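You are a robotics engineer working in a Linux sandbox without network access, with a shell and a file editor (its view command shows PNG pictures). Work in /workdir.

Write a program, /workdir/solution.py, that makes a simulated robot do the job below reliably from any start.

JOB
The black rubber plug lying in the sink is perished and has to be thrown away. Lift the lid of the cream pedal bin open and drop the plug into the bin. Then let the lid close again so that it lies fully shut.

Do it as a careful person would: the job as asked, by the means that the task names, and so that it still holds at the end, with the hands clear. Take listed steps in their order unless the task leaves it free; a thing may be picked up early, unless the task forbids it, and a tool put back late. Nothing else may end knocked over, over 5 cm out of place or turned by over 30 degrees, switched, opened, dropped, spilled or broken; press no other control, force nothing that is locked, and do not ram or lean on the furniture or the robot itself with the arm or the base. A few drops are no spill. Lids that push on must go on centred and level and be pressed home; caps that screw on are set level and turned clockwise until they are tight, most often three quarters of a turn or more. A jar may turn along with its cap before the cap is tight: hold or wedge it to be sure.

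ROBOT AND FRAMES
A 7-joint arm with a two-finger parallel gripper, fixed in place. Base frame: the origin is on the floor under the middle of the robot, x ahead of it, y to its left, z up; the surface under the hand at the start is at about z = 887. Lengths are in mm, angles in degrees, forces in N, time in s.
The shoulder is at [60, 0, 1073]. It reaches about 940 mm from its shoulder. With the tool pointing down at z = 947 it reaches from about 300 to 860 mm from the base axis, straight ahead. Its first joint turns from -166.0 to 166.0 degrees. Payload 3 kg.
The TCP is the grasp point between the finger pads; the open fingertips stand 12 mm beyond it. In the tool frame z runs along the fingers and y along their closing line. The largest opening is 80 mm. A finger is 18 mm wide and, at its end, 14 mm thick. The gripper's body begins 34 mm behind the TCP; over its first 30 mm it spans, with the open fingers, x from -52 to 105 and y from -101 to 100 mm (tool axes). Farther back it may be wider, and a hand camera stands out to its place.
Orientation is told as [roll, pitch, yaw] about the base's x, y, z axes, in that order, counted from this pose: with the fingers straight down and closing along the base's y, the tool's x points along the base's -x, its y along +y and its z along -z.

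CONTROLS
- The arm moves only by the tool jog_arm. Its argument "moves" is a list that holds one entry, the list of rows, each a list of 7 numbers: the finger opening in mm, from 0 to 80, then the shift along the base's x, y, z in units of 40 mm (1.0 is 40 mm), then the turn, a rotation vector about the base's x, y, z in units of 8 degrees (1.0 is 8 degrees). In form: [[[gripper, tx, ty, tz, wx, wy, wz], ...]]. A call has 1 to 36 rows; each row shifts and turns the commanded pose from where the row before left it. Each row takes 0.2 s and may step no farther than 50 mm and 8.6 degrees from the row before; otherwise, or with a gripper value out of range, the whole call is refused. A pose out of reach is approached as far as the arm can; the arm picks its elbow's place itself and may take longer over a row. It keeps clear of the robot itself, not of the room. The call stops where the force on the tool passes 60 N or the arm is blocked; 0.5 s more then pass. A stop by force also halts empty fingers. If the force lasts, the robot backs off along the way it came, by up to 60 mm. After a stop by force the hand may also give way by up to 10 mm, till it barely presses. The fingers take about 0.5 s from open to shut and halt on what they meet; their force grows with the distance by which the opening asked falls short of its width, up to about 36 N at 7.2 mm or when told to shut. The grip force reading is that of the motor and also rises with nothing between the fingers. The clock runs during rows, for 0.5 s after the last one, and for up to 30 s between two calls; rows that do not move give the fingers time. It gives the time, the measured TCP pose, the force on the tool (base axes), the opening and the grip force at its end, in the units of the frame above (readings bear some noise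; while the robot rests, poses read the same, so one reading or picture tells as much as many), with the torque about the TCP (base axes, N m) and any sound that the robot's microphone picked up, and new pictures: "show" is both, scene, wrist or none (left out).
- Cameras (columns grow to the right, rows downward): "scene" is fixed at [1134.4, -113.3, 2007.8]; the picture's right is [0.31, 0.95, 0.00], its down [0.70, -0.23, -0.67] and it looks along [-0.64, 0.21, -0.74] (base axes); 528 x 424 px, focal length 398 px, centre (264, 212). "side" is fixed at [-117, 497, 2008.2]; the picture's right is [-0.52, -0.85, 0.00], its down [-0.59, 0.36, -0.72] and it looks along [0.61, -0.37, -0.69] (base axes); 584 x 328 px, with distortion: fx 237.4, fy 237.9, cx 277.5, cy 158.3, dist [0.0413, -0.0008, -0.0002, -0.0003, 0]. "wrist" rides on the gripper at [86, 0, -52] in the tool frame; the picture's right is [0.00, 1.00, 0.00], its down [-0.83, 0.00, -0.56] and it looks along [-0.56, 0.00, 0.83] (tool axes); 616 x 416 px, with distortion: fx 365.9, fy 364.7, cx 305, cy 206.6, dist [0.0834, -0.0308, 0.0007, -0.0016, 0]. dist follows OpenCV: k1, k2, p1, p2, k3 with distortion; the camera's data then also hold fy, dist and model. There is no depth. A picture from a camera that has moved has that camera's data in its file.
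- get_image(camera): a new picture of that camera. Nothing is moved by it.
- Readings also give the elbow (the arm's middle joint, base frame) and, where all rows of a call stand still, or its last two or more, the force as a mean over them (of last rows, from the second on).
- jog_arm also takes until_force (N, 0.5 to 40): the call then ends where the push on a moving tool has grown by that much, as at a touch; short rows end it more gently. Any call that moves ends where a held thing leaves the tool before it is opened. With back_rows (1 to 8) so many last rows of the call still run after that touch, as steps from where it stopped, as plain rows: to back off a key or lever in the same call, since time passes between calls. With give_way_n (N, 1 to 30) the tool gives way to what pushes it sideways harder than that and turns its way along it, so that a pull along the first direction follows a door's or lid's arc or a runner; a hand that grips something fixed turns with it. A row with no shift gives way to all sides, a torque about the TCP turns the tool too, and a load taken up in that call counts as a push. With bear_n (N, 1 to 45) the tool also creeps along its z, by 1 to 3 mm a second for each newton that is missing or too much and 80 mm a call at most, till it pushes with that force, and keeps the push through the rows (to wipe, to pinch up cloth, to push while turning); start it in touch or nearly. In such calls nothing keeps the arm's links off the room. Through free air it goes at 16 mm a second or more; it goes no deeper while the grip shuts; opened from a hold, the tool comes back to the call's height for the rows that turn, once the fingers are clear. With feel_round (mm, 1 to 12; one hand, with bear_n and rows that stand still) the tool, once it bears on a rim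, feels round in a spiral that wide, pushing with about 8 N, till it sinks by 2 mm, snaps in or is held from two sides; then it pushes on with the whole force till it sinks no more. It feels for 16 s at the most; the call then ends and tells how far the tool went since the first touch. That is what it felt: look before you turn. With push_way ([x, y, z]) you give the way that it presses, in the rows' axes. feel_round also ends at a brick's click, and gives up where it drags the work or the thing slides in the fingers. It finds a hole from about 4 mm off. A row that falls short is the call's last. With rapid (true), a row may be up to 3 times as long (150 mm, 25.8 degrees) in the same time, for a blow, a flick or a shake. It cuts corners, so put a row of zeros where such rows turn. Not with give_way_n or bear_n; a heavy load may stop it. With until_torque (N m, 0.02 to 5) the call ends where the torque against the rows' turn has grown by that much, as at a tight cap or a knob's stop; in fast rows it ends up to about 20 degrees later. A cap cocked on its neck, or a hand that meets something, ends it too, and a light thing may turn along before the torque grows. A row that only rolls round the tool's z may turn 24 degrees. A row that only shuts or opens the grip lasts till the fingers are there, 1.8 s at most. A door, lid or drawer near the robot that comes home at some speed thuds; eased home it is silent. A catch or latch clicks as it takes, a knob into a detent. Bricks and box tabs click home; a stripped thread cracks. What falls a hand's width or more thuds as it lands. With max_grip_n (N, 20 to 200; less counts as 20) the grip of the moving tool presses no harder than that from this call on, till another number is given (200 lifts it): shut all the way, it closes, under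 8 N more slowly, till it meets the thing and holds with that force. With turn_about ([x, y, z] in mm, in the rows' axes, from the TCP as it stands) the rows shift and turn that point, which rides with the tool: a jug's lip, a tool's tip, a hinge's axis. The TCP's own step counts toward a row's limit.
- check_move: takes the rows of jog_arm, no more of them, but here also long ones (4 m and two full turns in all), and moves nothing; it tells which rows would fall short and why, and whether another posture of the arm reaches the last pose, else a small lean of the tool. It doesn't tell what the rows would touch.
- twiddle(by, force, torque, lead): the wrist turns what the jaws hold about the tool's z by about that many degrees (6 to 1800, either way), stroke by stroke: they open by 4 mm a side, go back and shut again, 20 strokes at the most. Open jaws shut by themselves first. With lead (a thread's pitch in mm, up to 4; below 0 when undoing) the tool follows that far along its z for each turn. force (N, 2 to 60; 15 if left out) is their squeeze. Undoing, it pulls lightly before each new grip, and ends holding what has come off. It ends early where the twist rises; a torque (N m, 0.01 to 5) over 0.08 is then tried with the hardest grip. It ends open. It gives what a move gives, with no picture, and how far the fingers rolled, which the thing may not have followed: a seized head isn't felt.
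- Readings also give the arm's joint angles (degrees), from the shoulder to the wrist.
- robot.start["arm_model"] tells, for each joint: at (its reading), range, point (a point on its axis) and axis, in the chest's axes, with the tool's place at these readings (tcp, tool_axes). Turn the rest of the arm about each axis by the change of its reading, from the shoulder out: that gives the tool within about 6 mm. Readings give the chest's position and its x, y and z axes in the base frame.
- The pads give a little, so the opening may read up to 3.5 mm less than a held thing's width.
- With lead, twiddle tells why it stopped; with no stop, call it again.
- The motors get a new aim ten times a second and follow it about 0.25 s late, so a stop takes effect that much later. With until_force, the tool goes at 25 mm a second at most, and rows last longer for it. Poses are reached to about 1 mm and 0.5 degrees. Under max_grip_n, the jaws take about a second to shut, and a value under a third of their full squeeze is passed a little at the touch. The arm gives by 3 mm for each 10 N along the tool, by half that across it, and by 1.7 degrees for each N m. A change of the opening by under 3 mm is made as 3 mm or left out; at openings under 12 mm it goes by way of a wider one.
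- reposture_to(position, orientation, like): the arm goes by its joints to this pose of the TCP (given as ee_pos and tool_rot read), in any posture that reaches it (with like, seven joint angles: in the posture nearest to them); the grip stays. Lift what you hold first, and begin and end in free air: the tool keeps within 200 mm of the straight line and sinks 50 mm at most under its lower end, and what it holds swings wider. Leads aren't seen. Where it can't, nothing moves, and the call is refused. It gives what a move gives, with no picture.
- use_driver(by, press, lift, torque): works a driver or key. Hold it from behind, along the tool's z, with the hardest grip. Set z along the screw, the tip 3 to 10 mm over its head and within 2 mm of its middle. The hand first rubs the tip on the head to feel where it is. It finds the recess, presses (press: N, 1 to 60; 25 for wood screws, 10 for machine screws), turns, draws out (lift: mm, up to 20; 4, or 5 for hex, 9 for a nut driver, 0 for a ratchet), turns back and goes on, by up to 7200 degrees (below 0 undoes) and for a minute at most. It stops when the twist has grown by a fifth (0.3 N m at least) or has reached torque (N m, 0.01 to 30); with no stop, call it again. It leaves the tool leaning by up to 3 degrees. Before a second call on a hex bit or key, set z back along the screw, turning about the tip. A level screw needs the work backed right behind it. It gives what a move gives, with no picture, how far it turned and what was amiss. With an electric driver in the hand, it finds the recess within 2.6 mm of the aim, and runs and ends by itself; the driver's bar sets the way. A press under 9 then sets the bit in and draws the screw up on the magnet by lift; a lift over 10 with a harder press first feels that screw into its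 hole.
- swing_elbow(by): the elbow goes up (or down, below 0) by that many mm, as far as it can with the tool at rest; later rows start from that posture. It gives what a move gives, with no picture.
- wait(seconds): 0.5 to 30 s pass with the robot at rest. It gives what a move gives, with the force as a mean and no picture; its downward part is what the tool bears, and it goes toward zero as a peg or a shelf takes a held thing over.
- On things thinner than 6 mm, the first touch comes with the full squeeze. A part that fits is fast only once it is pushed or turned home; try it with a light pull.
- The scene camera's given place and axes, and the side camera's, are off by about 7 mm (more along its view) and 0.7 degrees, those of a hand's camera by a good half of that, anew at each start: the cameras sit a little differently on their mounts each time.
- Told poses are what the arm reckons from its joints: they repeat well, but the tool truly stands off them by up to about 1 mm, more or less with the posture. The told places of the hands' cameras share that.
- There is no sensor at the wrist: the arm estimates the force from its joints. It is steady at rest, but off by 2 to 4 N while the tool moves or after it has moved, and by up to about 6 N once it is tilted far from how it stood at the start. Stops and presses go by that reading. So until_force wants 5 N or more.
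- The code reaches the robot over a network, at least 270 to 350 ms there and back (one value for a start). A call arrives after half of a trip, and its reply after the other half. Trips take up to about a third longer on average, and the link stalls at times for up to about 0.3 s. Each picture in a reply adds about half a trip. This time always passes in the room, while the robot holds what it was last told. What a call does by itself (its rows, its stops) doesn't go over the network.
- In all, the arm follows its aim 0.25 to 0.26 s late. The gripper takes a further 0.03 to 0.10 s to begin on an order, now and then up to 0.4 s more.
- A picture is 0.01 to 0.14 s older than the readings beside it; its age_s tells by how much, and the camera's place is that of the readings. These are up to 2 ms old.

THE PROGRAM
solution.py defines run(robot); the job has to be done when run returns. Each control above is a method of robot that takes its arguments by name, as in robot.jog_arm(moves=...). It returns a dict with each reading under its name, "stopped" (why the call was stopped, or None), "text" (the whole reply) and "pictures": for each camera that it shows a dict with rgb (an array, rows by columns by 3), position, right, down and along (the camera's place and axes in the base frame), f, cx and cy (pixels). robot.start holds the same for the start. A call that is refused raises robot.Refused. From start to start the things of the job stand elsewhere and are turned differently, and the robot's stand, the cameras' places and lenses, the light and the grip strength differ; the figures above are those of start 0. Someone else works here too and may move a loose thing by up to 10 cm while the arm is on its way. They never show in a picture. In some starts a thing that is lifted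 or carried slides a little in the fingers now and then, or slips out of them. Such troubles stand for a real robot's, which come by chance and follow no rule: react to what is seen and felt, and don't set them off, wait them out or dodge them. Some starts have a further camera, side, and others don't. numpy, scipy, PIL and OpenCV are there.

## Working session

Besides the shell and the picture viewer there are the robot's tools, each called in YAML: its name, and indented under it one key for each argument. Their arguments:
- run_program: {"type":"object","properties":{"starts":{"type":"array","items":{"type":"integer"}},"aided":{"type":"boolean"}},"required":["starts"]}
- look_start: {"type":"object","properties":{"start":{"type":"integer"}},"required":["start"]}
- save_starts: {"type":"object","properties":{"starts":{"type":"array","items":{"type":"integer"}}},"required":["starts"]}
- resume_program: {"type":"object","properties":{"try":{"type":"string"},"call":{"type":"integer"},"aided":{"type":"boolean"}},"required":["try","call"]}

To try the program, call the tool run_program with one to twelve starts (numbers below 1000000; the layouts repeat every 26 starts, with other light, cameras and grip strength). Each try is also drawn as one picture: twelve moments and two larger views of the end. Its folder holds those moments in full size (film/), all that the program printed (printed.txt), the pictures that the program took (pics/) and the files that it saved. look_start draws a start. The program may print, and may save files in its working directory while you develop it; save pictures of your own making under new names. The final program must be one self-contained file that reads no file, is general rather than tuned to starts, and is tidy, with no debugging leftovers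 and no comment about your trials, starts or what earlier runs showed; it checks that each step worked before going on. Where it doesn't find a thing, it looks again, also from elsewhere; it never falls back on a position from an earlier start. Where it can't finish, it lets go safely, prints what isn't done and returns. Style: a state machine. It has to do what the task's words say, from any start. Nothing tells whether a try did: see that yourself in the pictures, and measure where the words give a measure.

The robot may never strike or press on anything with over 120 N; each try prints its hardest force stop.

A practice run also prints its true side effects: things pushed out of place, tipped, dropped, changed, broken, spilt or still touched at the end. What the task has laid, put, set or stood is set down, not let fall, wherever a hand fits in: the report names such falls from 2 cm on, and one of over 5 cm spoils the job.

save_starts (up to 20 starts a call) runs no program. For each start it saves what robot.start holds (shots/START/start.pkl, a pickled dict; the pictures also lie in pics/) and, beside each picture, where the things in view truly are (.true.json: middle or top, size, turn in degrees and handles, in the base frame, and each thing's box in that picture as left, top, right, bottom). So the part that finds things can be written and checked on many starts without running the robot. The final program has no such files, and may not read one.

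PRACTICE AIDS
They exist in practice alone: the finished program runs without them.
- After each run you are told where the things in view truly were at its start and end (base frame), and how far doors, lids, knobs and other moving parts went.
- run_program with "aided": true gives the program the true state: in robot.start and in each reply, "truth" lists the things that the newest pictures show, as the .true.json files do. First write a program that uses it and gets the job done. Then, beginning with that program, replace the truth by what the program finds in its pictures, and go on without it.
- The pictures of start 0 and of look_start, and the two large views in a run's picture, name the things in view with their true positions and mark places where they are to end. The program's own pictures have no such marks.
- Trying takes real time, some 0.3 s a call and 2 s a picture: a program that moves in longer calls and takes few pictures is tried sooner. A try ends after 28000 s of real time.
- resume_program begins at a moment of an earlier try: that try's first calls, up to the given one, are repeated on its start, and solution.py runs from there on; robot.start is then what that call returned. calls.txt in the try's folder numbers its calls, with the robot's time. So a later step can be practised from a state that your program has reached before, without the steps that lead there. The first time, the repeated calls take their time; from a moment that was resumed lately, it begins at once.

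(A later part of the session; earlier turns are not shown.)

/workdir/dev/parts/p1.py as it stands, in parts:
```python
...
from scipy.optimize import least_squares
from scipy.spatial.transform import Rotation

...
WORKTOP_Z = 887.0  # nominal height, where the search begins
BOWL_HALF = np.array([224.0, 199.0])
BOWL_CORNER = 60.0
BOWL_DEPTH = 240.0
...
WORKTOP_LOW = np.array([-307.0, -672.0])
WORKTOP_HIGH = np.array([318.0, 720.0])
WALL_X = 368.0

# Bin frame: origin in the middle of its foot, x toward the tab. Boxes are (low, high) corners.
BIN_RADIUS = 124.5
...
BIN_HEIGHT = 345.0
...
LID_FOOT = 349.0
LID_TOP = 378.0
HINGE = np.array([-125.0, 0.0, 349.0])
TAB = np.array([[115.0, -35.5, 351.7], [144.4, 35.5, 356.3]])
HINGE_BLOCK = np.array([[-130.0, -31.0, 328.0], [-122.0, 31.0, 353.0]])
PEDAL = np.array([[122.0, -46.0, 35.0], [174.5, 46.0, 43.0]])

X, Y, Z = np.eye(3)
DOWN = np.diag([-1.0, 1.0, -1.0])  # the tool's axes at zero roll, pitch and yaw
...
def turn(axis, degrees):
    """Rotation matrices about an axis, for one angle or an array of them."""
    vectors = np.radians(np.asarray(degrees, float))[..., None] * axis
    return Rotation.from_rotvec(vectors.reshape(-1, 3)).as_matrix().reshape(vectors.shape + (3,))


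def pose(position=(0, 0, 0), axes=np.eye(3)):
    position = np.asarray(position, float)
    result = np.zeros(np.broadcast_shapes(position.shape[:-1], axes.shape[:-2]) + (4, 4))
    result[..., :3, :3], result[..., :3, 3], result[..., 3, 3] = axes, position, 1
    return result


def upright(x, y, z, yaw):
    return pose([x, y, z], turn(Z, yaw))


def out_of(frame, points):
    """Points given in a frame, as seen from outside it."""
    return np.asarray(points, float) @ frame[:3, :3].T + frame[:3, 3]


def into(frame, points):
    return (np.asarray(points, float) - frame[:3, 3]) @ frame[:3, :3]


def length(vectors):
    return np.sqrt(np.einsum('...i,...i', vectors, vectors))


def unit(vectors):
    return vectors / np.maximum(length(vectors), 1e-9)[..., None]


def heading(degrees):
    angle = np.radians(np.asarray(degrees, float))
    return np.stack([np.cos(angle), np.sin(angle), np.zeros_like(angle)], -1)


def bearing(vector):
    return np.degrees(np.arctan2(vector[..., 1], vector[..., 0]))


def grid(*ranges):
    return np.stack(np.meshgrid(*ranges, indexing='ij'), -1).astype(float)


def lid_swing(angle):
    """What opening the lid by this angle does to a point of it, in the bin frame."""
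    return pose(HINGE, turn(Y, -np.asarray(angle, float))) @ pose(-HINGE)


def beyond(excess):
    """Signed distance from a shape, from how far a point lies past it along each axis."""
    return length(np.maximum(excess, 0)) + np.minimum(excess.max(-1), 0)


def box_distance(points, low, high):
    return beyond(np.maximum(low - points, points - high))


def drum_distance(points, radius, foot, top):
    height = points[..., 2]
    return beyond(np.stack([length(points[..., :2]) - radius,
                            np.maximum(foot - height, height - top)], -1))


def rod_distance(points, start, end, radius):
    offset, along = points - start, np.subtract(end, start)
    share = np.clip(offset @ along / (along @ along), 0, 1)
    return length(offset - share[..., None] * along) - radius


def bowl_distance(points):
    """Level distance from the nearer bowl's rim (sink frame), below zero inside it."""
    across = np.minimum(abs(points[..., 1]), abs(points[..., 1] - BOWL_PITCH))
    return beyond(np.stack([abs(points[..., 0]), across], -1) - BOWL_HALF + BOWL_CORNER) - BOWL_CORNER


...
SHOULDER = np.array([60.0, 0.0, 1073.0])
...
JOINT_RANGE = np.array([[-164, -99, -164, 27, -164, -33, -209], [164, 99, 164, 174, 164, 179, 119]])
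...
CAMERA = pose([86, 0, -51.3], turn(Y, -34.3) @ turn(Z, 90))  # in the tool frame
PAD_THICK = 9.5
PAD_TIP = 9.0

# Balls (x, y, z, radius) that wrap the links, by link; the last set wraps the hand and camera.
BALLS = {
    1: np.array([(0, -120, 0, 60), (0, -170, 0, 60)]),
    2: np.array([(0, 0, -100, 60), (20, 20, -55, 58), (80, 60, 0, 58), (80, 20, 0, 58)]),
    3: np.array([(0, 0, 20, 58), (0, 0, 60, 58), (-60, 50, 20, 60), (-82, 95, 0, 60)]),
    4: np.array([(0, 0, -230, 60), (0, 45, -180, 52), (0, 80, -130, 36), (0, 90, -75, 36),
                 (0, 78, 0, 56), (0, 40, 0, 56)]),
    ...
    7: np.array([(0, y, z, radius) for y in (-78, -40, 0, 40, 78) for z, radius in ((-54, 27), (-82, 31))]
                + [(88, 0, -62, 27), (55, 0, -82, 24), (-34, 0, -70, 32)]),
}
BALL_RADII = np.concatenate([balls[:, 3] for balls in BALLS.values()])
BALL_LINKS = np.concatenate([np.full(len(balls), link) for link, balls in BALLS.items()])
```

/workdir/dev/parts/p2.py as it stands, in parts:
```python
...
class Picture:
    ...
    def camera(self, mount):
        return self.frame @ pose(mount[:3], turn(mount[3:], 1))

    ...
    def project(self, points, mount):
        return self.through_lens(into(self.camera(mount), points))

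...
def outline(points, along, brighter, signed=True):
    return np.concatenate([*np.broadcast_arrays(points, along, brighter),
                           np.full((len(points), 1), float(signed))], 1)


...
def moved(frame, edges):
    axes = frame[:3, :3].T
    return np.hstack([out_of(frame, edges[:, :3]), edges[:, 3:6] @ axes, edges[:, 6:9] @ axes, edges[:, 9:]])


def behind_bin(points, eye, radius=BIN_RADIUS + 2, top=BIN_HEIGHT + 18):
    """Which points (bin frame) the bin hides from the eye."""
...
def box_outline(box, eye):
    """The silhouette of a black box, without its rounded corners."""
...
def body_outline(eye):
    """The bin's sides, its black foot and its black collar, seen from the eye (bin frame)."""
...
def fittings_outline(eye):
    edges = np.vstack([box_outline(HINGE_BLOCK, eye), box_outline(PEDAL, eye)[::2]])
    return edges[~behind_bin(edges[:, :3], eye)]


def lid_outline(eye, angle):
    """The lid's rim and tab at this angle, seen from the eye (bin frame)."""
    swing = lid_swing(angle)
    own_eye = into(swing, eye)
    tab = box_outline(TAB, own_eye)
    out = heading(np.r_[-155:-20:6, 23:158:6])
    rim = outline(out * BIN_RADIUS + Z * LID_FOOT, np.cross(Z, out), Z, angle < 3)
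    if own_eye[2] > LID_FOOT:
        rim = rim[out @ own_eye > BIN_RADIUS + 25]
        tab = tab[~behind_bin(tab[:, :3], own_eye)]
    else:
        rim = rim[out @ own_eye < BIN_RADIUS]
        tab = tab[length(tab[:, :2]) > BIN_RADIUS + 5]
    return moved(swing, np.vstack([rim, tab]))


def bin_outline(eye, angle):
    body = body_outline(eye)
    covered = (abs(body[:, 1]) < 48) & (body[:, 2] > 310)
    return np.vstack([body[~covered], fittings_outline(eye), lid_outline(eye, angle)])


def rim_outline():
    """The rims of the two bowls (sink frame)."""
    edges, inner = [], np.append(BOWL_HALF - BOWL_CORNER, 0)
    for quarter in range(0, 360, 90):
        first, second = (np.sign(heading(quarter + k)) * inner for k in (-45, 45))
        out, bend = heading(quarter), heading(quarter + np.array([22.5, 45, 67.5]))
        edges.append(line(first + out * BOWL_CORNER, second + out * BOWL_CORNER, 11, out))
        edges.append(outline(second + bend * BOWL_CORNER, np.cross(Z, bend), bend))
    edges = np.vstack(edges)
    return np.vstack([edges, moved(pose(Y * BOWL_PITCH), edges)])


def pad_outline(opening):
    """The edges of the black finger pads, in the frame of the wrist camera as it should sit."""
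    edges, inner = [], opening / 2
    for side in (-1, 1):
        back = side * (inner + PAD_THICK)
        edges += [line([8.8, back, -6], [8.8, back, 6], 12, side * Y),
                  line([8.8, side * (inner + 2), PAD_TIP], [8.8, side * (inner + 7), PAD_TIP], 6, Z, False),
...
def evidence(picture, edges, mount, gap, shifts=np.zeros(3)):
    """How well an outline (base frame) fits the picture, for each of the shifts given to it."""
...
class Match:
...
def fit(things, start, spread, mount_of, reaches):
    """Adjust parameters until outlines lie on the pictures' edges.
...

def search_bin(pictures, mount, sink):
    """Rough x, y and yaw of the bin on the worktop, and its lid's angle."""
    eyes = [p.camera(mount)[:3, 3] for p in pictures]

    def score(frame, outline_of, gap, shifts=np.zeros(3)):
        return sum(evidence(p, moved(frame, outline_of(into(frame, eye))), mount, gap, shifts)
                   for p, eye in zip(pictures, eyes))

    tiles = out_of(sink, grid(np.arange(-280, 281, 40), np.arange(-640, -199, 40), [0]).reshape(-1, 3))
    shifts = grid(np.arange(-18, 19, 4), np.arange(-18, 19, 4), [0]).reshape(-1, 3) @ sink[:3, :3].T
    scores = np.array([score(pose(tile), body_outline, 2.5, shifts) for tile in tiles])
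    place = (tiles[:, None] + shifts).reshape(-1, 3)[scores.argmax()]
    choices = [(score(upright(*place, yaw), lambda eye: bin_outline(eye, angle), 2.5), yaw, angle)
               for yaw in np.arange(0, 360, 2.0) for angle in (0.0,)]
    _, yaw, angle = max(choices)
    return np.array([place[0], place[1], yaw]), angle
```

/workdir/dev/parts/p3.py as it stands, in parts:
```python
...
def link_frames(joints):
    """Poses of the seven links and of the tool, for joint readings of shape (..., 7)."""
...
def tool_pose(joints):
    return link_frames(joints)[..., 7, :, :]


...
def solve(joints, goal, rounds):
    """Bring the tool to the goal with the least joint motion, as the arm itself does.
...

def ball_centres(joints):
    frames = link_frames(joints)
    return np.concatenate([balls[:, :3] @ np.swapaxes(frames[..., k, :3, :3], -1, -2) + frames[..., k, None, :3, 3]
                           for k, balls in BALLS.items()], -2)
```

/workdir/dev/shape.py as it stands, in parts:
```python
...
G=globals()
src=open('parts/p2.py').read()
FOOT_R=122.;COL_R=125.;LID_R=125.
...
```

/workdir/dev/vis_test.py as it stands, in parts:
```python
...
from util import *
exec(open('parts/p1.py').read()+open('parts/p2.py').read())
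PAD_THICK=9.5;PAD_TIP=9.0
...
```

View /workdir/dev/a.jpg

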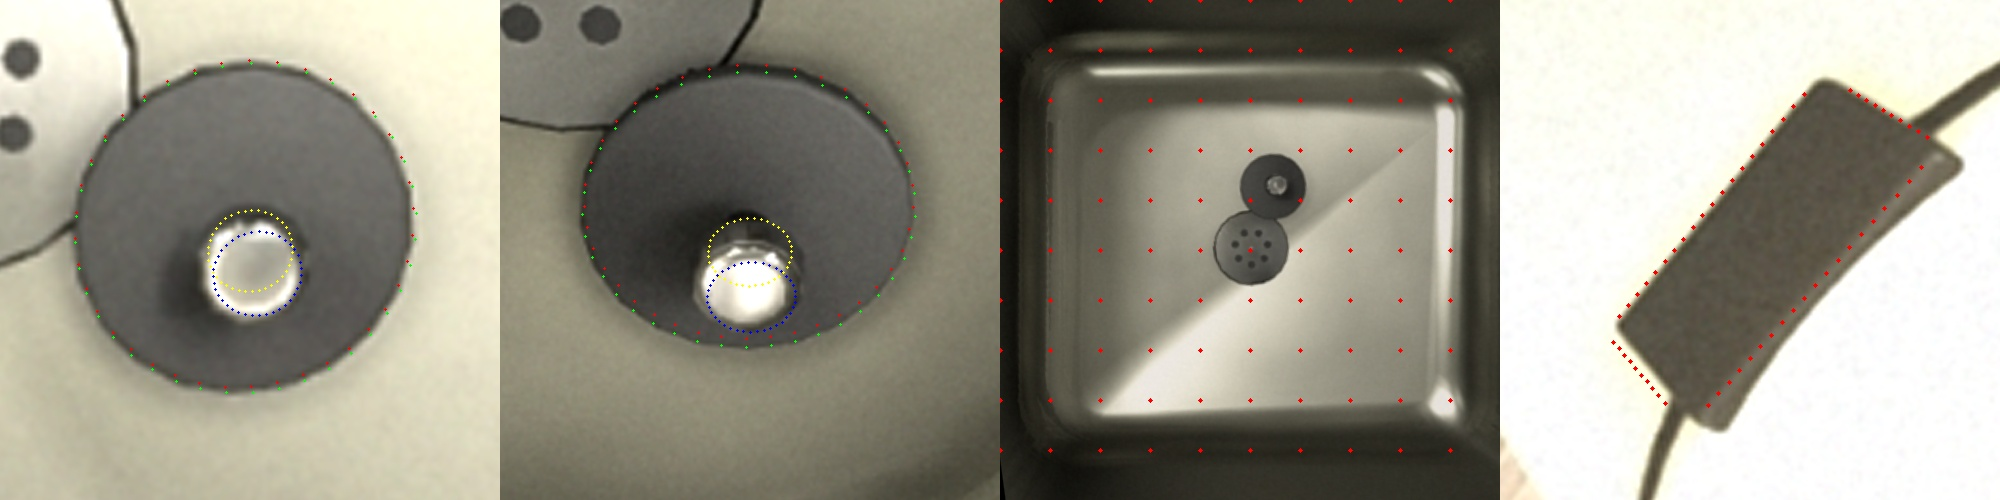

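```bash
cd /workdir/dev; python3 - <<'E'
s=open('parts/p1.py').read()
s=s.replace("[224.0, 199.0]","[223.5, 199.0]").replace("BOWL_CORNER = 60.0","BOWL_CORNER = 64.0\nBOWL_FILLET = 40.0")
s=s.replace("[[-130.0, -31.0, 328.0], [-122.0, 31.0, 353.0]]","[[-130.0, -35.0, 323.0], [-122.0, 35.0, 359.0]]")
s=s.replace("WALL_X = 368.0\n",'''FIXED_BOXES = np.array([
    [[368, -2000, -1000], [900, 2000, 2000]],  # wall
    [[345, -2000, -1000], [900, -700, 2000]],  # door frame
    [[318, -672, -1000], [400, 720, 70]],  # upstand
    [[300, 95, 80], [400, 295, 720]],  # pipes and mixer body
    [[130, 40, 695], [400, 360, 1500]],  # water heater
    [[318, -610, 515], [400, -515, 630]],  # extractor switch
    [[60, 480, 630], [400, 2000, 1200]],  # shelves
    [[-280, 720, -1000], [400, 2000, 480]],  # cabinet
], float)
TAP_RODS = [((311, 194, 60), (311, 194, 190), 35), ((311, 194, 65), (120, 125, 62), 28),
            ((311, 194, 190), (265, 270, 220), 18)]
''')
s=s.replace("X, Y, Z = np.eye(3)",'''LID_OPEN = 87.0  # the lid is left standing at this angle
LID_SHUT = 0.8  # it counts as shut below this one

PLUG_RADIUS = 33.0
PLUG_RIM = 2.5  # height of the disc's edge when the knob is up
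KNOB_HEIGHT = 24.0
PLUG_LEAN = 46.0  # slope of the disc when the plug rests on its knob and its edge

X, Y, Z = np.eye(3)''').replace("43.0]])\n\nLID_OPEN","43.0]])\nLID_OPEN")
s=s.replace("(-34, 0, -70, 32)","(-37, 0, -62, 28)")
s=s.replace("# Balls (x",'''FULL_OPENING = 80.0
COLUMN = ((60, 0, 0), (60, 0, 1073), 125)
MAST = [((-157, 175, 700), (-150, 175, 1550), 30), ((-126, 130, 1550), (-126, 226, 1550), 85)]

# Balls (x''').replace("PAD_TIP = 9.0\n\n","PAD_TIP = 9.0\n")
s=s.replace("    return np.asarray(points, float) @ frame[:3, :3].T + frame[:3, 3]","    return np.asarray(points, float) @ frame[:3, :3].T + frame[:3, 3]\n\n\ndef carried(frames, points):\n    \"\"\"The same n points out of each of many frames: shape (..., n, 3).\"\"\"\n    return points @ np.swapaxes(frames[..., :3, :3], -1, -2) + frames[..., None, :3, 3]")
open('parts/p1.py','w').write(s)

s=open('parts/p2.py').read()
a=s.index('def lid_outline');b=s.index('def rim_outline')
s=s[:a]+'''def lid_outline(eye, angle):
    """The lid's rim and tab at this angle, seen from the eye; both are given in the lid's frame."""
    out = heading(np.r_[-155:-20:6, 23:158:6])
    rim = outline(out * BIN_RADIUS + Z * LID_FOOT, np.cross(Z, out), Z, angle < 10)
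    if angle < 10:
        rim = rim[out @ eye > BIN_RADIUS + 15]
    else:
        rim[(out @ eye > BIN_RADIUS) != (eye[2] > LID_FOOT), 2] += LID_SKIRT
    tab = box_outline(TAB, eye)
    hidden = length(tab[:, :2]) < BIN_RADIUS + 3
    if eye[2] > LID_FOOT or angle < 10:
        hidden |= behind_bin(tab[:, :3], eye)
    return np.vstack([rim, tab[~hidden]])


def behind_lid(points, eye, angle):
    """Which points (bin frame) the open lid hides from the eye."""
    points, eye = (into(lid_swing(angle), p) - Z * LID_FOOT for p in (points, eye))
    crosses = points[..., 2] * eye[..., 2] < 0
    share = points[..., 2] / np.where(crosses, points[..., 2] - eye[..., 2], 1)
    return crosses & (length((points + share[..., None] * (eye - points))[..., :2]) < BIN_RADIUS + 12)


def bin_outline(eye, angle):
    """The bin without its lid, which stands at this angle."""
    edges = body_outline(eye)
    if angle > 10 and eye[2] > BIN_HEIGHT + 40:
        out = heading(np.arange(0, 360, 5))
        out = out[out @ eye < BIN_RADIUS]
        edges = np.vstack([edges, outline(out * (BIN_RADIUS - 1) + Z * (BIN_HEIGHT + 2), np.cross(Z, out), out)])
    covered = (abs(edges[:, 1]) < 48) & (edges[:, 2] > 310) & ((edges[:, 0] < 0) | (angle < 10))
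    edges = np.vstack([edges[~covered], fittings_outline(eye)])
    return edges if angle < 10 else edges[~behind_lid(edges[:, :3], eye, angle)]


def plug_outline():
    out = heading(np.arange(0, 360, 7.5))
    return outline(out * PLUG_RADIUS, np.cross(Z, out), out)


'''+s[b:]
a=s.index('def search_bin')
s=s[:a]+'''def support(pictures, mount, frame, outline_of, shifts=np.zeros(3)):
    return sum(evidence(p, moved(frame, outline_of(into(frame, p.camera(mount)[:3, 3]))), mount, 2.5, shifts)
               for p in pictures)


def search_bin(pictures, mount, sink):
    """Rough x, y and z of a bin that stands on the draining board, and its likeliest yaws."""
    tiles = out_of(sink, grid(np.arange(-240, 241, 40), np.arange(-620, -219, 40), [0]).reshape(-1, 3))
    shifts = grid(np.arange(-18, 19, 4), np.arange(-18, 19, 4), [0]).reshape(-1, 3) @ sink[:3, :3].T
    scores = np.array([support(pictures, mount, pose(tile), body_outline, shifts) for tile in tiles])
    place = (tiles[:, None] + shifts).reshape(-1, 3)[scores.argmax()]
    place = fit([(p, pose, body_outline) for p in pictures], place, [5, 5, 0.5], lambda _: mount, (6,))[0]
    yaws = np.arange(0, 360, 2.0)
    scores = np.array([support(pictures, mount, upright(*place, yaw),
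                               lambda eye: np.vstack([fittings_outline(eye), lid_outline(eye, 0)])) for yaw in yaws])
    best = yaws[scores.argmax()]
    opposite = heading(yaws) @ heading(best) < 0.7
    return place, [best, yaws[opposite][scores[opposite].argmax()]]


def search_lid(pictures, mount, bin_frame):
    """Rough angle of the lid."""
    angles = np.r_[0:10:0.5, 10:96]
    return max(angles, key=lambda angle: support(pictures, mount, bin_frame @ lid_swing(angle),
                                                 lambda eye: lid_outline(eye, angle)))


def plug_score(picture, mount, centres, axes):
    """From -1 to 1: how much like the plug a disc at each centre looks, dark inside all round."""
    out = heading(np.arange(0, 360, 15)) @ axes.T
    inner, outer = (picture.project(centres[:, None] + out * (PLUG_RADIUS + gap), mount) for gap in (-3, 3))
    contrast = picture.contrast(inner, outer, 0.2)
    return contrast.mean(1) - 0.5 * contrast.std(1)


def search_plug(picture, mount, spots, overturned):
    """The best pose of the plug's disc over these spots of a level surface, and its score."""
    lies = [(PLUG_RIM, np.eye(3))]
    if overturned:
        height = PLUG_RADIUS * np.sin(np.radians(PLUG_LEAN)) + 1
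        lies += [(height, turn(Z, yaw) @ turn(Y, PLUG_LEAN)) for yaw in range(0, 360, 15)]
    best = (-1, None)
    for height, axes in lies if len(spots) else []:
        scores = plug_score(picture, mount, spots + Z * height, axes)
        if scores.max() > best[0]:
            best = (scores.max(), pose(spots[scores.argmax()] + Z * height, axes))
    return best


'''
open('parts/p2.py','w').write(s)
s=open('parts/p1.py').read().replace("LID_TOP = ","LID_SKIRT = 10.0\nLID_TOP = ");open('parts/p1.py','w').write(s)

s=open('parts/p3.py').read()
s=s[:s.index('def ball_centres')]+'''def finger_balls(opening):
    return np.array([(0, side * (opening / 2 + out), z, radius)
                     for side in (-1, 1) for out, z, radius in ((7, 2, 14), (13, -20, 18))])


def self_clearance(centres):
    """How far the arm's balls stay from each other, from the robot's column and from its mast."""
    gaps = [rod_distance(centres, *rod) - BALL_RADII for rod in MAST]
    outer = BALL_LINKS >= 4
    gaps.append(rod_distance(centres[..., outer, :], *COLUMN) - BALL_RADII[outer])
    first, second = SELF_PAIRS
    gaps.append(length(centres[..., first, :] - centres[..., second, :]) - BALL_RADII[first] - BALL_RADII[second])
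    return np.concatenate(gaps, -1).min(-1)


class Room:
    """Where the sink unit and the bin stand, and how far the lid is open."""

    def __init__(self, sink, bin_frame, lid):
        self.sink, self.bin, self.lid = sink, bin_frame, lid

    def furniture_distance(self, points):
        points = into(self.sink, points)
        height = points[..., 2]
        inside = -bowl_distance(points) + np.minimum(height, 0) * 0.03  # the bowls taper
        hollow = BOWL_FILLET - beyond(BOWL_FILLET - np.stack([inside, height + BOWL_DEPTH], -1))
        hollow = np.where((height > 0) & (inside > 0), np.hypot(height, inside), hollow)
        block = box_distance(points, np.append(WORKTOP_LOW, -1000), np.append(WORKTOP_HIGH, 5))
        return np.min([np.maximum(block, hollow)] + [box_distance(points, *box) for box in FIXED_BOXES]
                      + [rod_distance(points, *rod) for rod in TAP_RODS], 0)

    def bin_distance(self, points, lid):
        points = into(self.bin, points)
        on_lid = into(lid_swing(lid), points)
        return np.min([drum_distance(points, BIN_RADIUS, 0, BIN_HEIGHT + 2), box_distance(points, *PEDAL),
                       box_distance(points, *HINGE_BLOCK), box_distance(on_lid, *TAB),
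                       drum_distance(on_lid, BIN_RADIUS, LID_FOOT, LID_FOOT + LID_SKIRT + 6),
                       drum_distance(on_lid, BIN_RADIUS - 15, LID_FOOT, LID_TOP)], 0)

    def distance(self, points, lid):
        return np.minimum(self.furniture_distance(points), self.bin_distance(points, lid))

    def clearance(self, joints, tool_balls, lid):
        """The least gap round the arm and the further balls that ride on its tool."""
        frames = link_frames(joints)
        centres = np.concatenate([carried(frames[..., k, :, :], balls[:, :3])
                                  for k, balls in [*BALLS.items(), (7, tool_balls)]], -2)
        gaps = self.distance(centres, lid) - np.append(BALL_RADII, tool_balls[:, 3])
        return np.minimum(gaps.min(-1), self_clearance(centres[..., :len(BALL_RADII), :]))

    def hides(self, points, eye):
        """Which points the bin or its lid hides from the eye."""
        points, eye = into(self.bin, points), into(self.bin, eye)
        return behind_bin(points, eye) | behind_lid(points, eye, self.lid)

    def over_worktop(self, points):
        """How far inside the worktop's edge points are, seen from above."""
        return -box_distance(into(self.sink, points)[..., :2], WORKTOP_LOW, WORKTOP_HIGH)


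# ---------------------------------------------------------------------------- planning

class Snag(Exception):
    """A step didn't work out."""


class Stroke:
    """Tool poses to be passed in turn, the joints at the first, and the numbers that shaped them."""

    def __init__(self, poses, joints, choice):
        self.poses, self.joints, self.choice = poses, joints, choice


class Planner:
    """Picks strokes and routes by trying many at random on the arm's model."""

    NO_BALLS = np.zeros((0, 4))
    WANTED_GAP = 28.0
    LEAST_GAP = 4.0

    def __init__(self, room):
        self.room, self.random = room, np.random.default_rng(0)

    def rate(self, poses, seeds, cost, tool_balls, lids):
        """The first joints and the full cost of each stroke; infinite where the arm can't do it."""
        first, gap, slack = seeds.copy(), np.full(len(cost), np.inf), np.full(len(cost), np.inf)
        cost, alive = cost.copy(), np.flatnonzero(np.isfinite(cost))
        joints = seeds[alive]
        for k, lid in enumerate(lids):
            before = joints
            joints, reached = solve(joints, poses[alive, k], 3 if k else 20)
            if k:
                reached &= abs(joints - before).max(1) < 30
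                cost[alive] += length(joints - before) / 400
            else:
                first[alive] = joints
            alive, joints = alive[reached], joints[reached]
            slack[alive] = np.minimum(slack[alive], abs(joints[:, None] - JOINT_RANGE).min((1, 2)))
            gap[alive] = np.minimum(gap[alive], self.room.clearance(joints, tool_balls, lid))
            clear = (gap[alive] > self.LEAST_GAP) & (slack[alive] > 4)
            alive, joints = alive[clear], joints[clear]
        total = np.full(len(cost), np.inf)
        total[alive] = (cost + 5 * np.maximum(1 - gap / self.WANTED_GAP, 0) ** 2
                        + 4 * np.maximum(1 - slack / 22, 0) ** 2 + (first[:, 2] / 130) ** 2)[alive]
        return first, total

    def stroke(self, joints, shape, ranges, tool_balls=NO_BALLS, lids=None, tries=1500):
        """The best stroke of a family: shape(choices) gives poses and costs for choices in the ranges."""
        low, high = np.array(ranges, float).T
        choices = self.random.uniform(low, high, (tries, len(low)))
        poses, cost = shape(choices)
        lids = np.full(poses.shape[1], self.room.lid) if lids is None else lids
        seeds = self.random.uniform(*SEED_RANGE, (tries, 7))
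        seeds[:, 0] += bearing(poses[:, 0, :3, 3] - SHOULDER)
        seeds[::4] = joints
        for spread in (0.15, 0.08, 0.04, None):
            first, total = self.rate(poses, seeds, cost, tool_balls, lids)
            total += length(first - joints) / 300
            best = np.argsort(total)[:min(15, np.isfinite(total).sum())]
            if not len(best):
                raise Snag('no posture of the arm reaches there')
            if spread is None:
                return Stroke(poses[best[0]], first[best[0]], choices[best[0]])
            parents = np.resize(best, tries // 5)
            jitter = spread * (np.arange(len(parents)) >= len(best))[:, None]
            choices = choices[parents] + jitter * (high - low) * self.random.normal(size=(len(parents), len(low)))
            choices = np.clip(choices, low, high)
            seeds = first[parents] + jitter * 150 * self.random.normal(size=(len(parents), 7))
            poses, cost = shape(choices)

    def route(self, start, goal, tool_balls, loaded):
        """Postures that lead to the goal in straight joint moves. A load stays over the worktop."""
        def gaps(joints):
            gap = self.room.clearance(joints, tool_balls, self.room.lid)
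            if loaded:
                tool = tool_pose(joints)
                gap = np.min([gap, self.room.over_worktop(tool[:, :3, 3]) - 40, -100 * tool[:, 2, 2]], 0)
            return gap

        ends = np.array([start, goal])
        end_gaps = gaps(ends)

        def is_clear(a, b):
            way = np.linspace(a, b, int(length(b - a) / 1.5) + 2)
            needed = np.minimum((end_gaps - 2 + 0.4 * length(way[:, None] - ends)).min(1), self.WANTED_GAP)
            return (gaps(way) >= needed).all()

        if is_clear(start, goal):
            return [goal]
        for count, spread in ((150, 15), (400, 28), (800, 45)):
            nodes = start + self.random.uniform(-0.2, 1.2, (count, 1)).clip(0, 1) * (goal - start)
            nodes += self.random.normal(size=(count, 7)) * self.random.uniform(0.3, 1, (count, 1)) * spread
            nodes = np.clip(nodes, JOINT_RANGE[0] + 12, JOINT_RANGE[1] - 12)
            nodes = np.vstack([ends, nodes[gaps(nodes) > self.WANTED_GAP + 10]])
            costs = length(nodes[:, None] - nodes) + 15
            for _ in range(count):
                totals, previous = dijkstra(costs, indices=1, return_predecessors=True)
                if np.isinf(totals[0]):
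                    break
                chain = [0]
                while chain[-1] != 1:
                    chain.append(previous[chain[-1]])
                blocked = next(((a, b) for a, b in zip(chain, chain[1:]) if not is_clear(nodes[a], nodes[b])), None)
                if blocked is None:
                    return list(nodes[chain[1:]])
                costs[blocked] = costs[blocked[::-1]] = np.inf
        raise Snag('no clear way leads there')

    def view(self, joints, target, bearings, elevations, distances, tool_balls):
        """A pose that aims the camera at the target, near the middle of the given ranges."""
        def shape(choices):
            side, elevation, distance, roll = choices.T
            axes = turn(Z, side) @ turn(Y, -90 - elevation) @ turn(Z, roll)
            eye = target - axes[..., 2] * distance[:, None]
            tool = pose(eye, axes @ turn(X, -6)) @ np.linalg.inv(CAMERA)
            cost = sum(((value - np.mean(span)) / np.ptp(span)) ** 2 * 3 for value, span in
                       ((side, bearings), (elevation, elevations), (distance, distances)) if np.ptp(span) < 360)
            return tool[:, None], cost
        return self.stroke(joints, shape, [bearings, elevations, distances, (-180, 180)], tool_balls, tries=600)

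    def lid_stroke(self, joints, start, end):
        """Fingers round the tab, along the lid's arc and off again. The choice begins with their opening."""
        angles = np.linspace(start, end, int(abs(end - start) / 5) + 2)
        ranges = [(26, 64), (-1, 1), (-65, 65), (-8, 14), (-10, 10), (-80, 80), (-40, 55), (-35, 35)]
        return self.stroke(joints, lambda choices: lid_poses(self.room.bin, angles, choices), ranges,
                           lids=np.r_[start, start, angles, end, end], tries=3000)

    def pick_stroke(self, joints, plug):
        """From above the worktop down to the plug."""
        ranges = [(-180, 180), (-45, 45), (-12, 12), (-130, 130), (-130, 130)]
        return self.stroke(joints, lambda choices: pick_poses(plug, self.room.sink[2, 3], choices), ranges,
                           np.array([(0, 0, -25, 15)]), tries=2000)

    def drop_stroke(self, joints):
        """From above the open bin down into its mouth."""
        def shape(choices):
            yaw, side, lean, x, y, height = choices.T
            axes = turn(Z, side) @ turn(Y, lean) @ turn(Z, yaw) @ DOWN
            place = np.stack([x, y, BIN_HEIGHT + height], -1) - axes[..., 2] * 18
            back = unit(Z - axes[..., 2])
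            poses = np.stack([self.room.bin @ pose(place + back * rise, axes) for rise in (130, 65, 0)], 1)
            load = carried(poses[:, 0], LOAD_BALLS[:, :3])
            free = (self.room.distance(load, self.room.lid) - LOAD_BALLS[:, 3]).min(1) > 20
            return poses, np.where(free, (lean / 40) ** 2 + (x * x + y * y) / 1500 + height / 40, np.inf)
        return self.stroke(joints, shape, [(-180, 180), (-180, 180), (0, 60), (-20, 35), (-30, 30), (0, 45)])


def pick_poses(plug, worktop, choices):
    """Ways down to the plug, and their costs: to its knob, or across its disc if it lies overturned."""
    yaw, pitch, roll, x, y = choices.T
    grasp = plug[:3, 3] + Z * (KNOB_HEIGHT - PLUG_RIM)
    if plug[2, 2] < 0.9:
        grasp, roll = plug[:3, 3], roll / 3
        yaw = bearing(plug[:3, 0]) + np.where(yaw > 0, 180, 0)
    axes = turn(Z, yaw) @ turn(Y, pitch) @ turn(X, roll) @ DOWN
    hover = grasp + unit(Z - 2 * axes[..., 2]) * 45
    top = np.stack([hover[:, 0] + x, hover[:, 1] + y, np.full(len(x), max(worktop + 90, grasp[2] + 170))], -1)
    places = [*np.linspace(top, hover, 8), np.broadcast_to(grasp, hover.shape)]
    cost = (pitch / 35) ** 2 + (roll / 10) ** 2 + (x * x + y * y) / 150 ** 2
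    return np.stack([pose(place, axes) for place in places], 1), cost


def lid_poses(bin_frame, angles, choices):
    """Tool poses that lead the lid through the angles with its tab between the fingers, and their costs.

    A choice is the opening, the side that the camera is on, and the tool's bearing, lag and lean
    against the lid, once with the lid shut and once with it upright.
    """
    opening, flip = choices[:, :1], np.where(choices[:, 1:2] > 0, 90, -90)
    share = angles[:, None] / 90
    side, lag, lean = np.moveaxis(choices[:, None, 2:5] * (1 - share) + choices[:, None, 5:8] * share, -1, 0)
    axes = turn(Y, lag) @ turn(X, lean) @ turn(Z, side) @ turn(Y, -90) @ turn(Z, flip)
    across = axes[..., 1] * np.sign(axes[..., 2:, 1])
    place = Y * (side / 8)[..., None] - axes[..., 2] * PAD_TIP * Y
    face = carried(pose(place, axes), grid([-9, 0, 9], [0], np.arange(PAD_TIP, -34, -3)).reshape(-1, 3))
    upper, lower = (face + (across * sign * opening[..., None] / 2)[..., None, :] for sign in (1, -1))

    def nearest_shift(points):
        return (np.sqrt(np.maximum((BIN_RADIUS + 4.5) ** 2 - points[..., 1] ** 2, 0)) - points[..., 0]).max(-1)

    # The lower finger has to clear the bin at first; later the outer finger goes in up to the lid's rim.
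    low_shift = np.maximum(nearest_shift(lower), nearest_shift(lower - across[..., None, :] * 14))
    free_shift = np.minimum(nearest_shift(upper), nearest_shift(lower))
    shift = X * (low_shift + (free_shift - low_shift) * np.clip((angles - 8) / 20, 0, 1))[..., None]
    upper, lower, place = upper + shift[..., None, :], lower + shift[..., None, :], place + shift

    def at_tab(points):
        return (points[..., 0] < TAB[1, 0] + 1) & (abs(points[..., 1]) < TAB[1, 1] + 1)

    inward = 1 - (length(upper[..., :2]) / (BIN_RADIUS + 2)) ** 2
    dome = LID_TOP - 14 * (1 - np.sqrt(np.maximum(inward, 0)))
    top = np.where(inward > 0, dome, np.where(at_tab(upper), TAB[1, 2], 0))
    bottom = np.where(length(lower[..., :2]) < BIN_RADIUS, LID_FOOT, np.where(at_tab(lower), TAB[0, 2], 999))
    lifting, pressing = (bottom - lower[..., 2]).min(-1), (top - upper[..., 2]).max(-1)
    play = (lifting - pressing) * across[..., 2]

    swing = bin_frame @ lid_swing(angles)
    arc = swing @ pose(place + Z * lifting[..., None], axes)
    loose = (swing @ pose(place + Z * (lifting - np.minimum((lifting - pressing) / 2, 12))[..., None], axes))
    clear = loose @ pose(-Z * 45)
    poses = np.concatenate([clear[:, :1], loose[:, :1], arc, loose[:, -1:], clear[:, -1:]], 1)
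    tilt = np.degrees(np.arccos(np.minimum(across[..., 2], 1)))
    cost = ((tilt.max(1) / 35) ** 2 + (abs(side).max(1) / 75) ** 2 + (choices[:, 3:5] ** 2).sum(1) / 300
            + opening[:, 0] / 40 + 3 * np.maximum(1 - play.min(1) / 22, 0) ** 2)
    return poses, np.where((play.min(1) > 10) & (play.max(1) < 70), cost, np.inf)


'''
open('parts/p3.py','w').write(s)
s=open('parts/p1.py').read()
s=s.replace("from scipy.spatial","from scipy.sparse.csgraph import dijkstra\nfrom scipy.spatial")
s=s.rstrip()+'''
SELF_PAIRS = np.nonzero((BALL_LINKS[:, None] >= 5) & (BALL_LINKS <= 2) | (BALL_LINKS[:, None] == 7) & (BALL_LINKS == 4))
LOAD_BALLS = np.array([(0, 0, 18, 42), (0, 22, -12, 30), (0, -22, -12, 30)], float)  # fingers with the plug
SEED_RANGE = np.array([[-60, -50, -70, 50, -110, 0, -180], [60, 60, 70, 140, 110, 140, 90]])


'''
open('parts/p1.py','w').write(s)
E
cat > plan_test.py <<'E'
import time,sys
from util import *
exec(''.join(open(f'parts/p{i}.py').read() for i in (1,2,3)))
np.set_printoptions(precision=0,suppress=True,linewidth=220)
LAY=pickle.load(open('lay.pkl','rb'))
def track(room,st,lids=None,balls=Planner.NO_BALLS):
    q=st.joints;Q=[];g=[]
    for k,T in enumerate(st.poses):
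        q,ok=solve(q,T,4);Q.append(q);g.append(room.clearance(q,balls,room.lid if lids is None else lids[k]))
    Q=np.array(Q);return Q,'gap %.0f slack %.0f'%(min(g),abs(Q[:,None]-JOINT_RANGE).min())
def test(name,k,b,p):
    room=Room(upright(*k),upright(*b),0);P=Planner(room);q=np.array([0,-30,0,75,0,130,0.]);t=time.time();o=[name]
    def rt(q,st,load=False):
        r=P.route(q,st.joints,LOAD_BALLS if load else finger_balls(80),load);o.append('r%d'%len(r))
    try:
        st=P.lid_stroke(q,0,LID_OPEN);rt(q,st);an=np.linspace(0,LID_OPEN,len(st.poses)-4)
        Q,i=track(room,st,np.r_[0,0,an,an[-1],an[-1]]);o+=['LID',st.choice,i];q=Q[-1];room.lid=LID_OPEN
        st=P.pick_stroke(q,pose(p+Z*PLUG_RIM));rt(q,st);Q,i=track(room,st);o+=['PICK',st.choice[1:3],i];q=Q[0]
        st=P.drop_stroke(q);rt(q,st,True);Q,i=track(room,st);o+=['DROP',st.choice[2:],i]
    except Snag as e: o.append('FAIL '+str(e))
    print(*o,'%.0fs'%(time.time()-t),flush=True)
if __name__=='__main__':
    for s in range(int(sys.argv[1]),26,2): test(s,*LAY[s])
E
export OMP_NUM_THREADS=1 OPENBLAS_NUM_THREADS=1; (python3 plan_test.py 0 & python3 plan_test.py 1; wait) 2>&1 | tr -s ' ' | sort -n
```

```text
0 r2 LID [31. 0. 13. -2. 5. 34. -0. 3.] gap 15 slack 24 r2 PICK [2. 0.] gap 29 slack 43 r2 DROP [14. 12. 19. 0.] gap 30 slack 41 3s
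1 FAIL no posture of the arm reaches there 1s
2 FAIL no posture of the arm reaches there 1s
3 FAIL no posture of the arm reaches there 1s
4 r2 LID [30. 0. 15. 5. 5. 28. 6. -6.] gap 15 slack 22 r2 PICK [-18. 3.] gap 24 slack 26 r2 DROP [ 4. -3. 2. 0.] gap 29 slack 54 3s
5 FAIL no posture of the arm reaches there 1s
6 r2 LID [ 36. 0. -38. -0. 2. 37. 2. -18.] gap 13 slack 20 r2 PICK [-22. 4.] gap 16 slack 46 r2 DROP [ 4. 1. -6. 1.] gap 29 slack 36 4s
7 r1 LID [ 35. 0. -34. 6. -1. 60. -1. -24.] gap 6 slack 21 r2 PICK [-17. 2.] gap 26 slack 42 r2 DROP [ 8. 1. -1. 0.] gap 32 slack 42 3s
8 r2 LID [ 33. -1. 2. -2. -1. -39. 1. 9.] gap 13 slack 21 r2 PICK [-4. 1.] gap 29 slack 43 r3 DROP [ 8. -0. 0. 0.] gap 30 slack 55 7s
9 r2 LID [42. -0. 59. 1. 3. 50. 2. 2.] gap 9 slack 20 r2 PICK [-2. 0.] gap 29 slack 39 r2 DROP [22. 18. 16. 9.] gap 27 slack 27 3s
10 r2 LID [28. 0. 9. 3. -4. 18. 2. 2.] gap 19 slack 26 r2 PICK [13. 0.] gap 27 slack 44 r2 DROP [ 3. 2. -5. 0.] gap 32 slack 39 4s
11 r2 LID [ 35. -1. -23. 3. 1. -22. -1. -4.] gap 19 slack 26 r2 PICK [2. 1.] gap 47 slack 31 r2 DROP [17. -4. 4. 0.] gap 26 slack 34 3s
12 r2 LID [ 41. -0. 42. -1. -7. -26. 38. 7.] gap 4 slack 16 r3 PICK [12. -2.] gap 29 slack 40 r2 DROP [12. 9. 1. 0.] gap 33 slack 37 4s
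13 r2 LID [27. 0. 23. -0. 1. 25. -1. -6.] gap 18 slack 23 r2 PICK [26. 1.] gap 25 slack 38 r2 DROP [4. 0. 4. 0.] gap 30 slack 47 3s
14 r2 LID [ 35. 0. -47. 3. -5. 13. 30. -4.] gap 9 slack 20 r1 PICK [-2. -0.] gap 28 slack 35 r2 DROP [2. 3. 1. 0.] gap 35 slack 49 3s
15 r2 LID [ 41. 1. -36. 1. -2. 57. -1. -25.] gap 6 slack 22 r2 PICK [25. 1.] gap 29 slack 41 r2 DROP [11. 8. 3. 0.] gap 34 slack 28 3s
16 r2 LID [ 26. -0. -20. 1. 3. -28. 1. -1.] gap 17 slack 23 r2 PICK [-20. 1.] gap 26 slack 42 r3 DROP [20. 11. -1. 11.] gap 29 slack 37 7s
17 r2 LID [ 36. 0. -31. -1. 3. 30. 17. -21.] gap 9 slack 16 r1 PICK [-2. -0.] gap 29 slack 24 r2 DROP [4. 4. 1. 0.] gap 40 slack 49 3s
18 r2 LID [51. 1. 25. 3. -0. 27. -1. 3.] gap 18 slack 28 r2 PICK [-11. -2.] gap 28 slack 35 r2 DROP [ 3. 2. -9. 0.] gap 28 slack 24 3s
19 FAIL no posture of the arm reaches there 1s
20 r3 LID [41. 0. 48. 4. -4. 41. -2. 0.] gap 12 slack 21 r2 PICK [-4. -5.] gap 31 slack 45 r2 DROP [16. -4. -4. 0.] gap 29 slack 33 3s
21 FAIL no posture of the arm reaches there 1s
22 r2 LID [ 38. 0. -31. -2. -2. 35. 2. -14.] gap 14 slack 24 r3 PICK [2. 1.] gap 43 slack 42 r2 DROP [ 6. 6. -1. 0.] gap 28 slack 56 4s
23 r2 LID [ 29. -1. 29. 2. -10. -33. 12. 8.] gap 11 slack 20 r2 PICK [-17. 1.] gap 30 slack 21 r2 DROP [ 5. 4. -2. 0.] gap 28 slack 59 3s
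24 r2 LID [ 26. -1. -18. 3. 1. -29. 3. 1.] gap 16 slack 26 r2 PICK [4. 1.] gap 31 slack 48 r3 DROP [ 20. 6. -10. 7.] gap 28 slack 24 7s
25 r2 LID [ 37. -0. -2. -3. 4. -23. 3. 16.] gap 17 slack 20 r2 PICK [12. -0.] gap 31 slack 38 r3 DROP [ 5. -1. 2. 0.] gap 28 slack 59 8s
```

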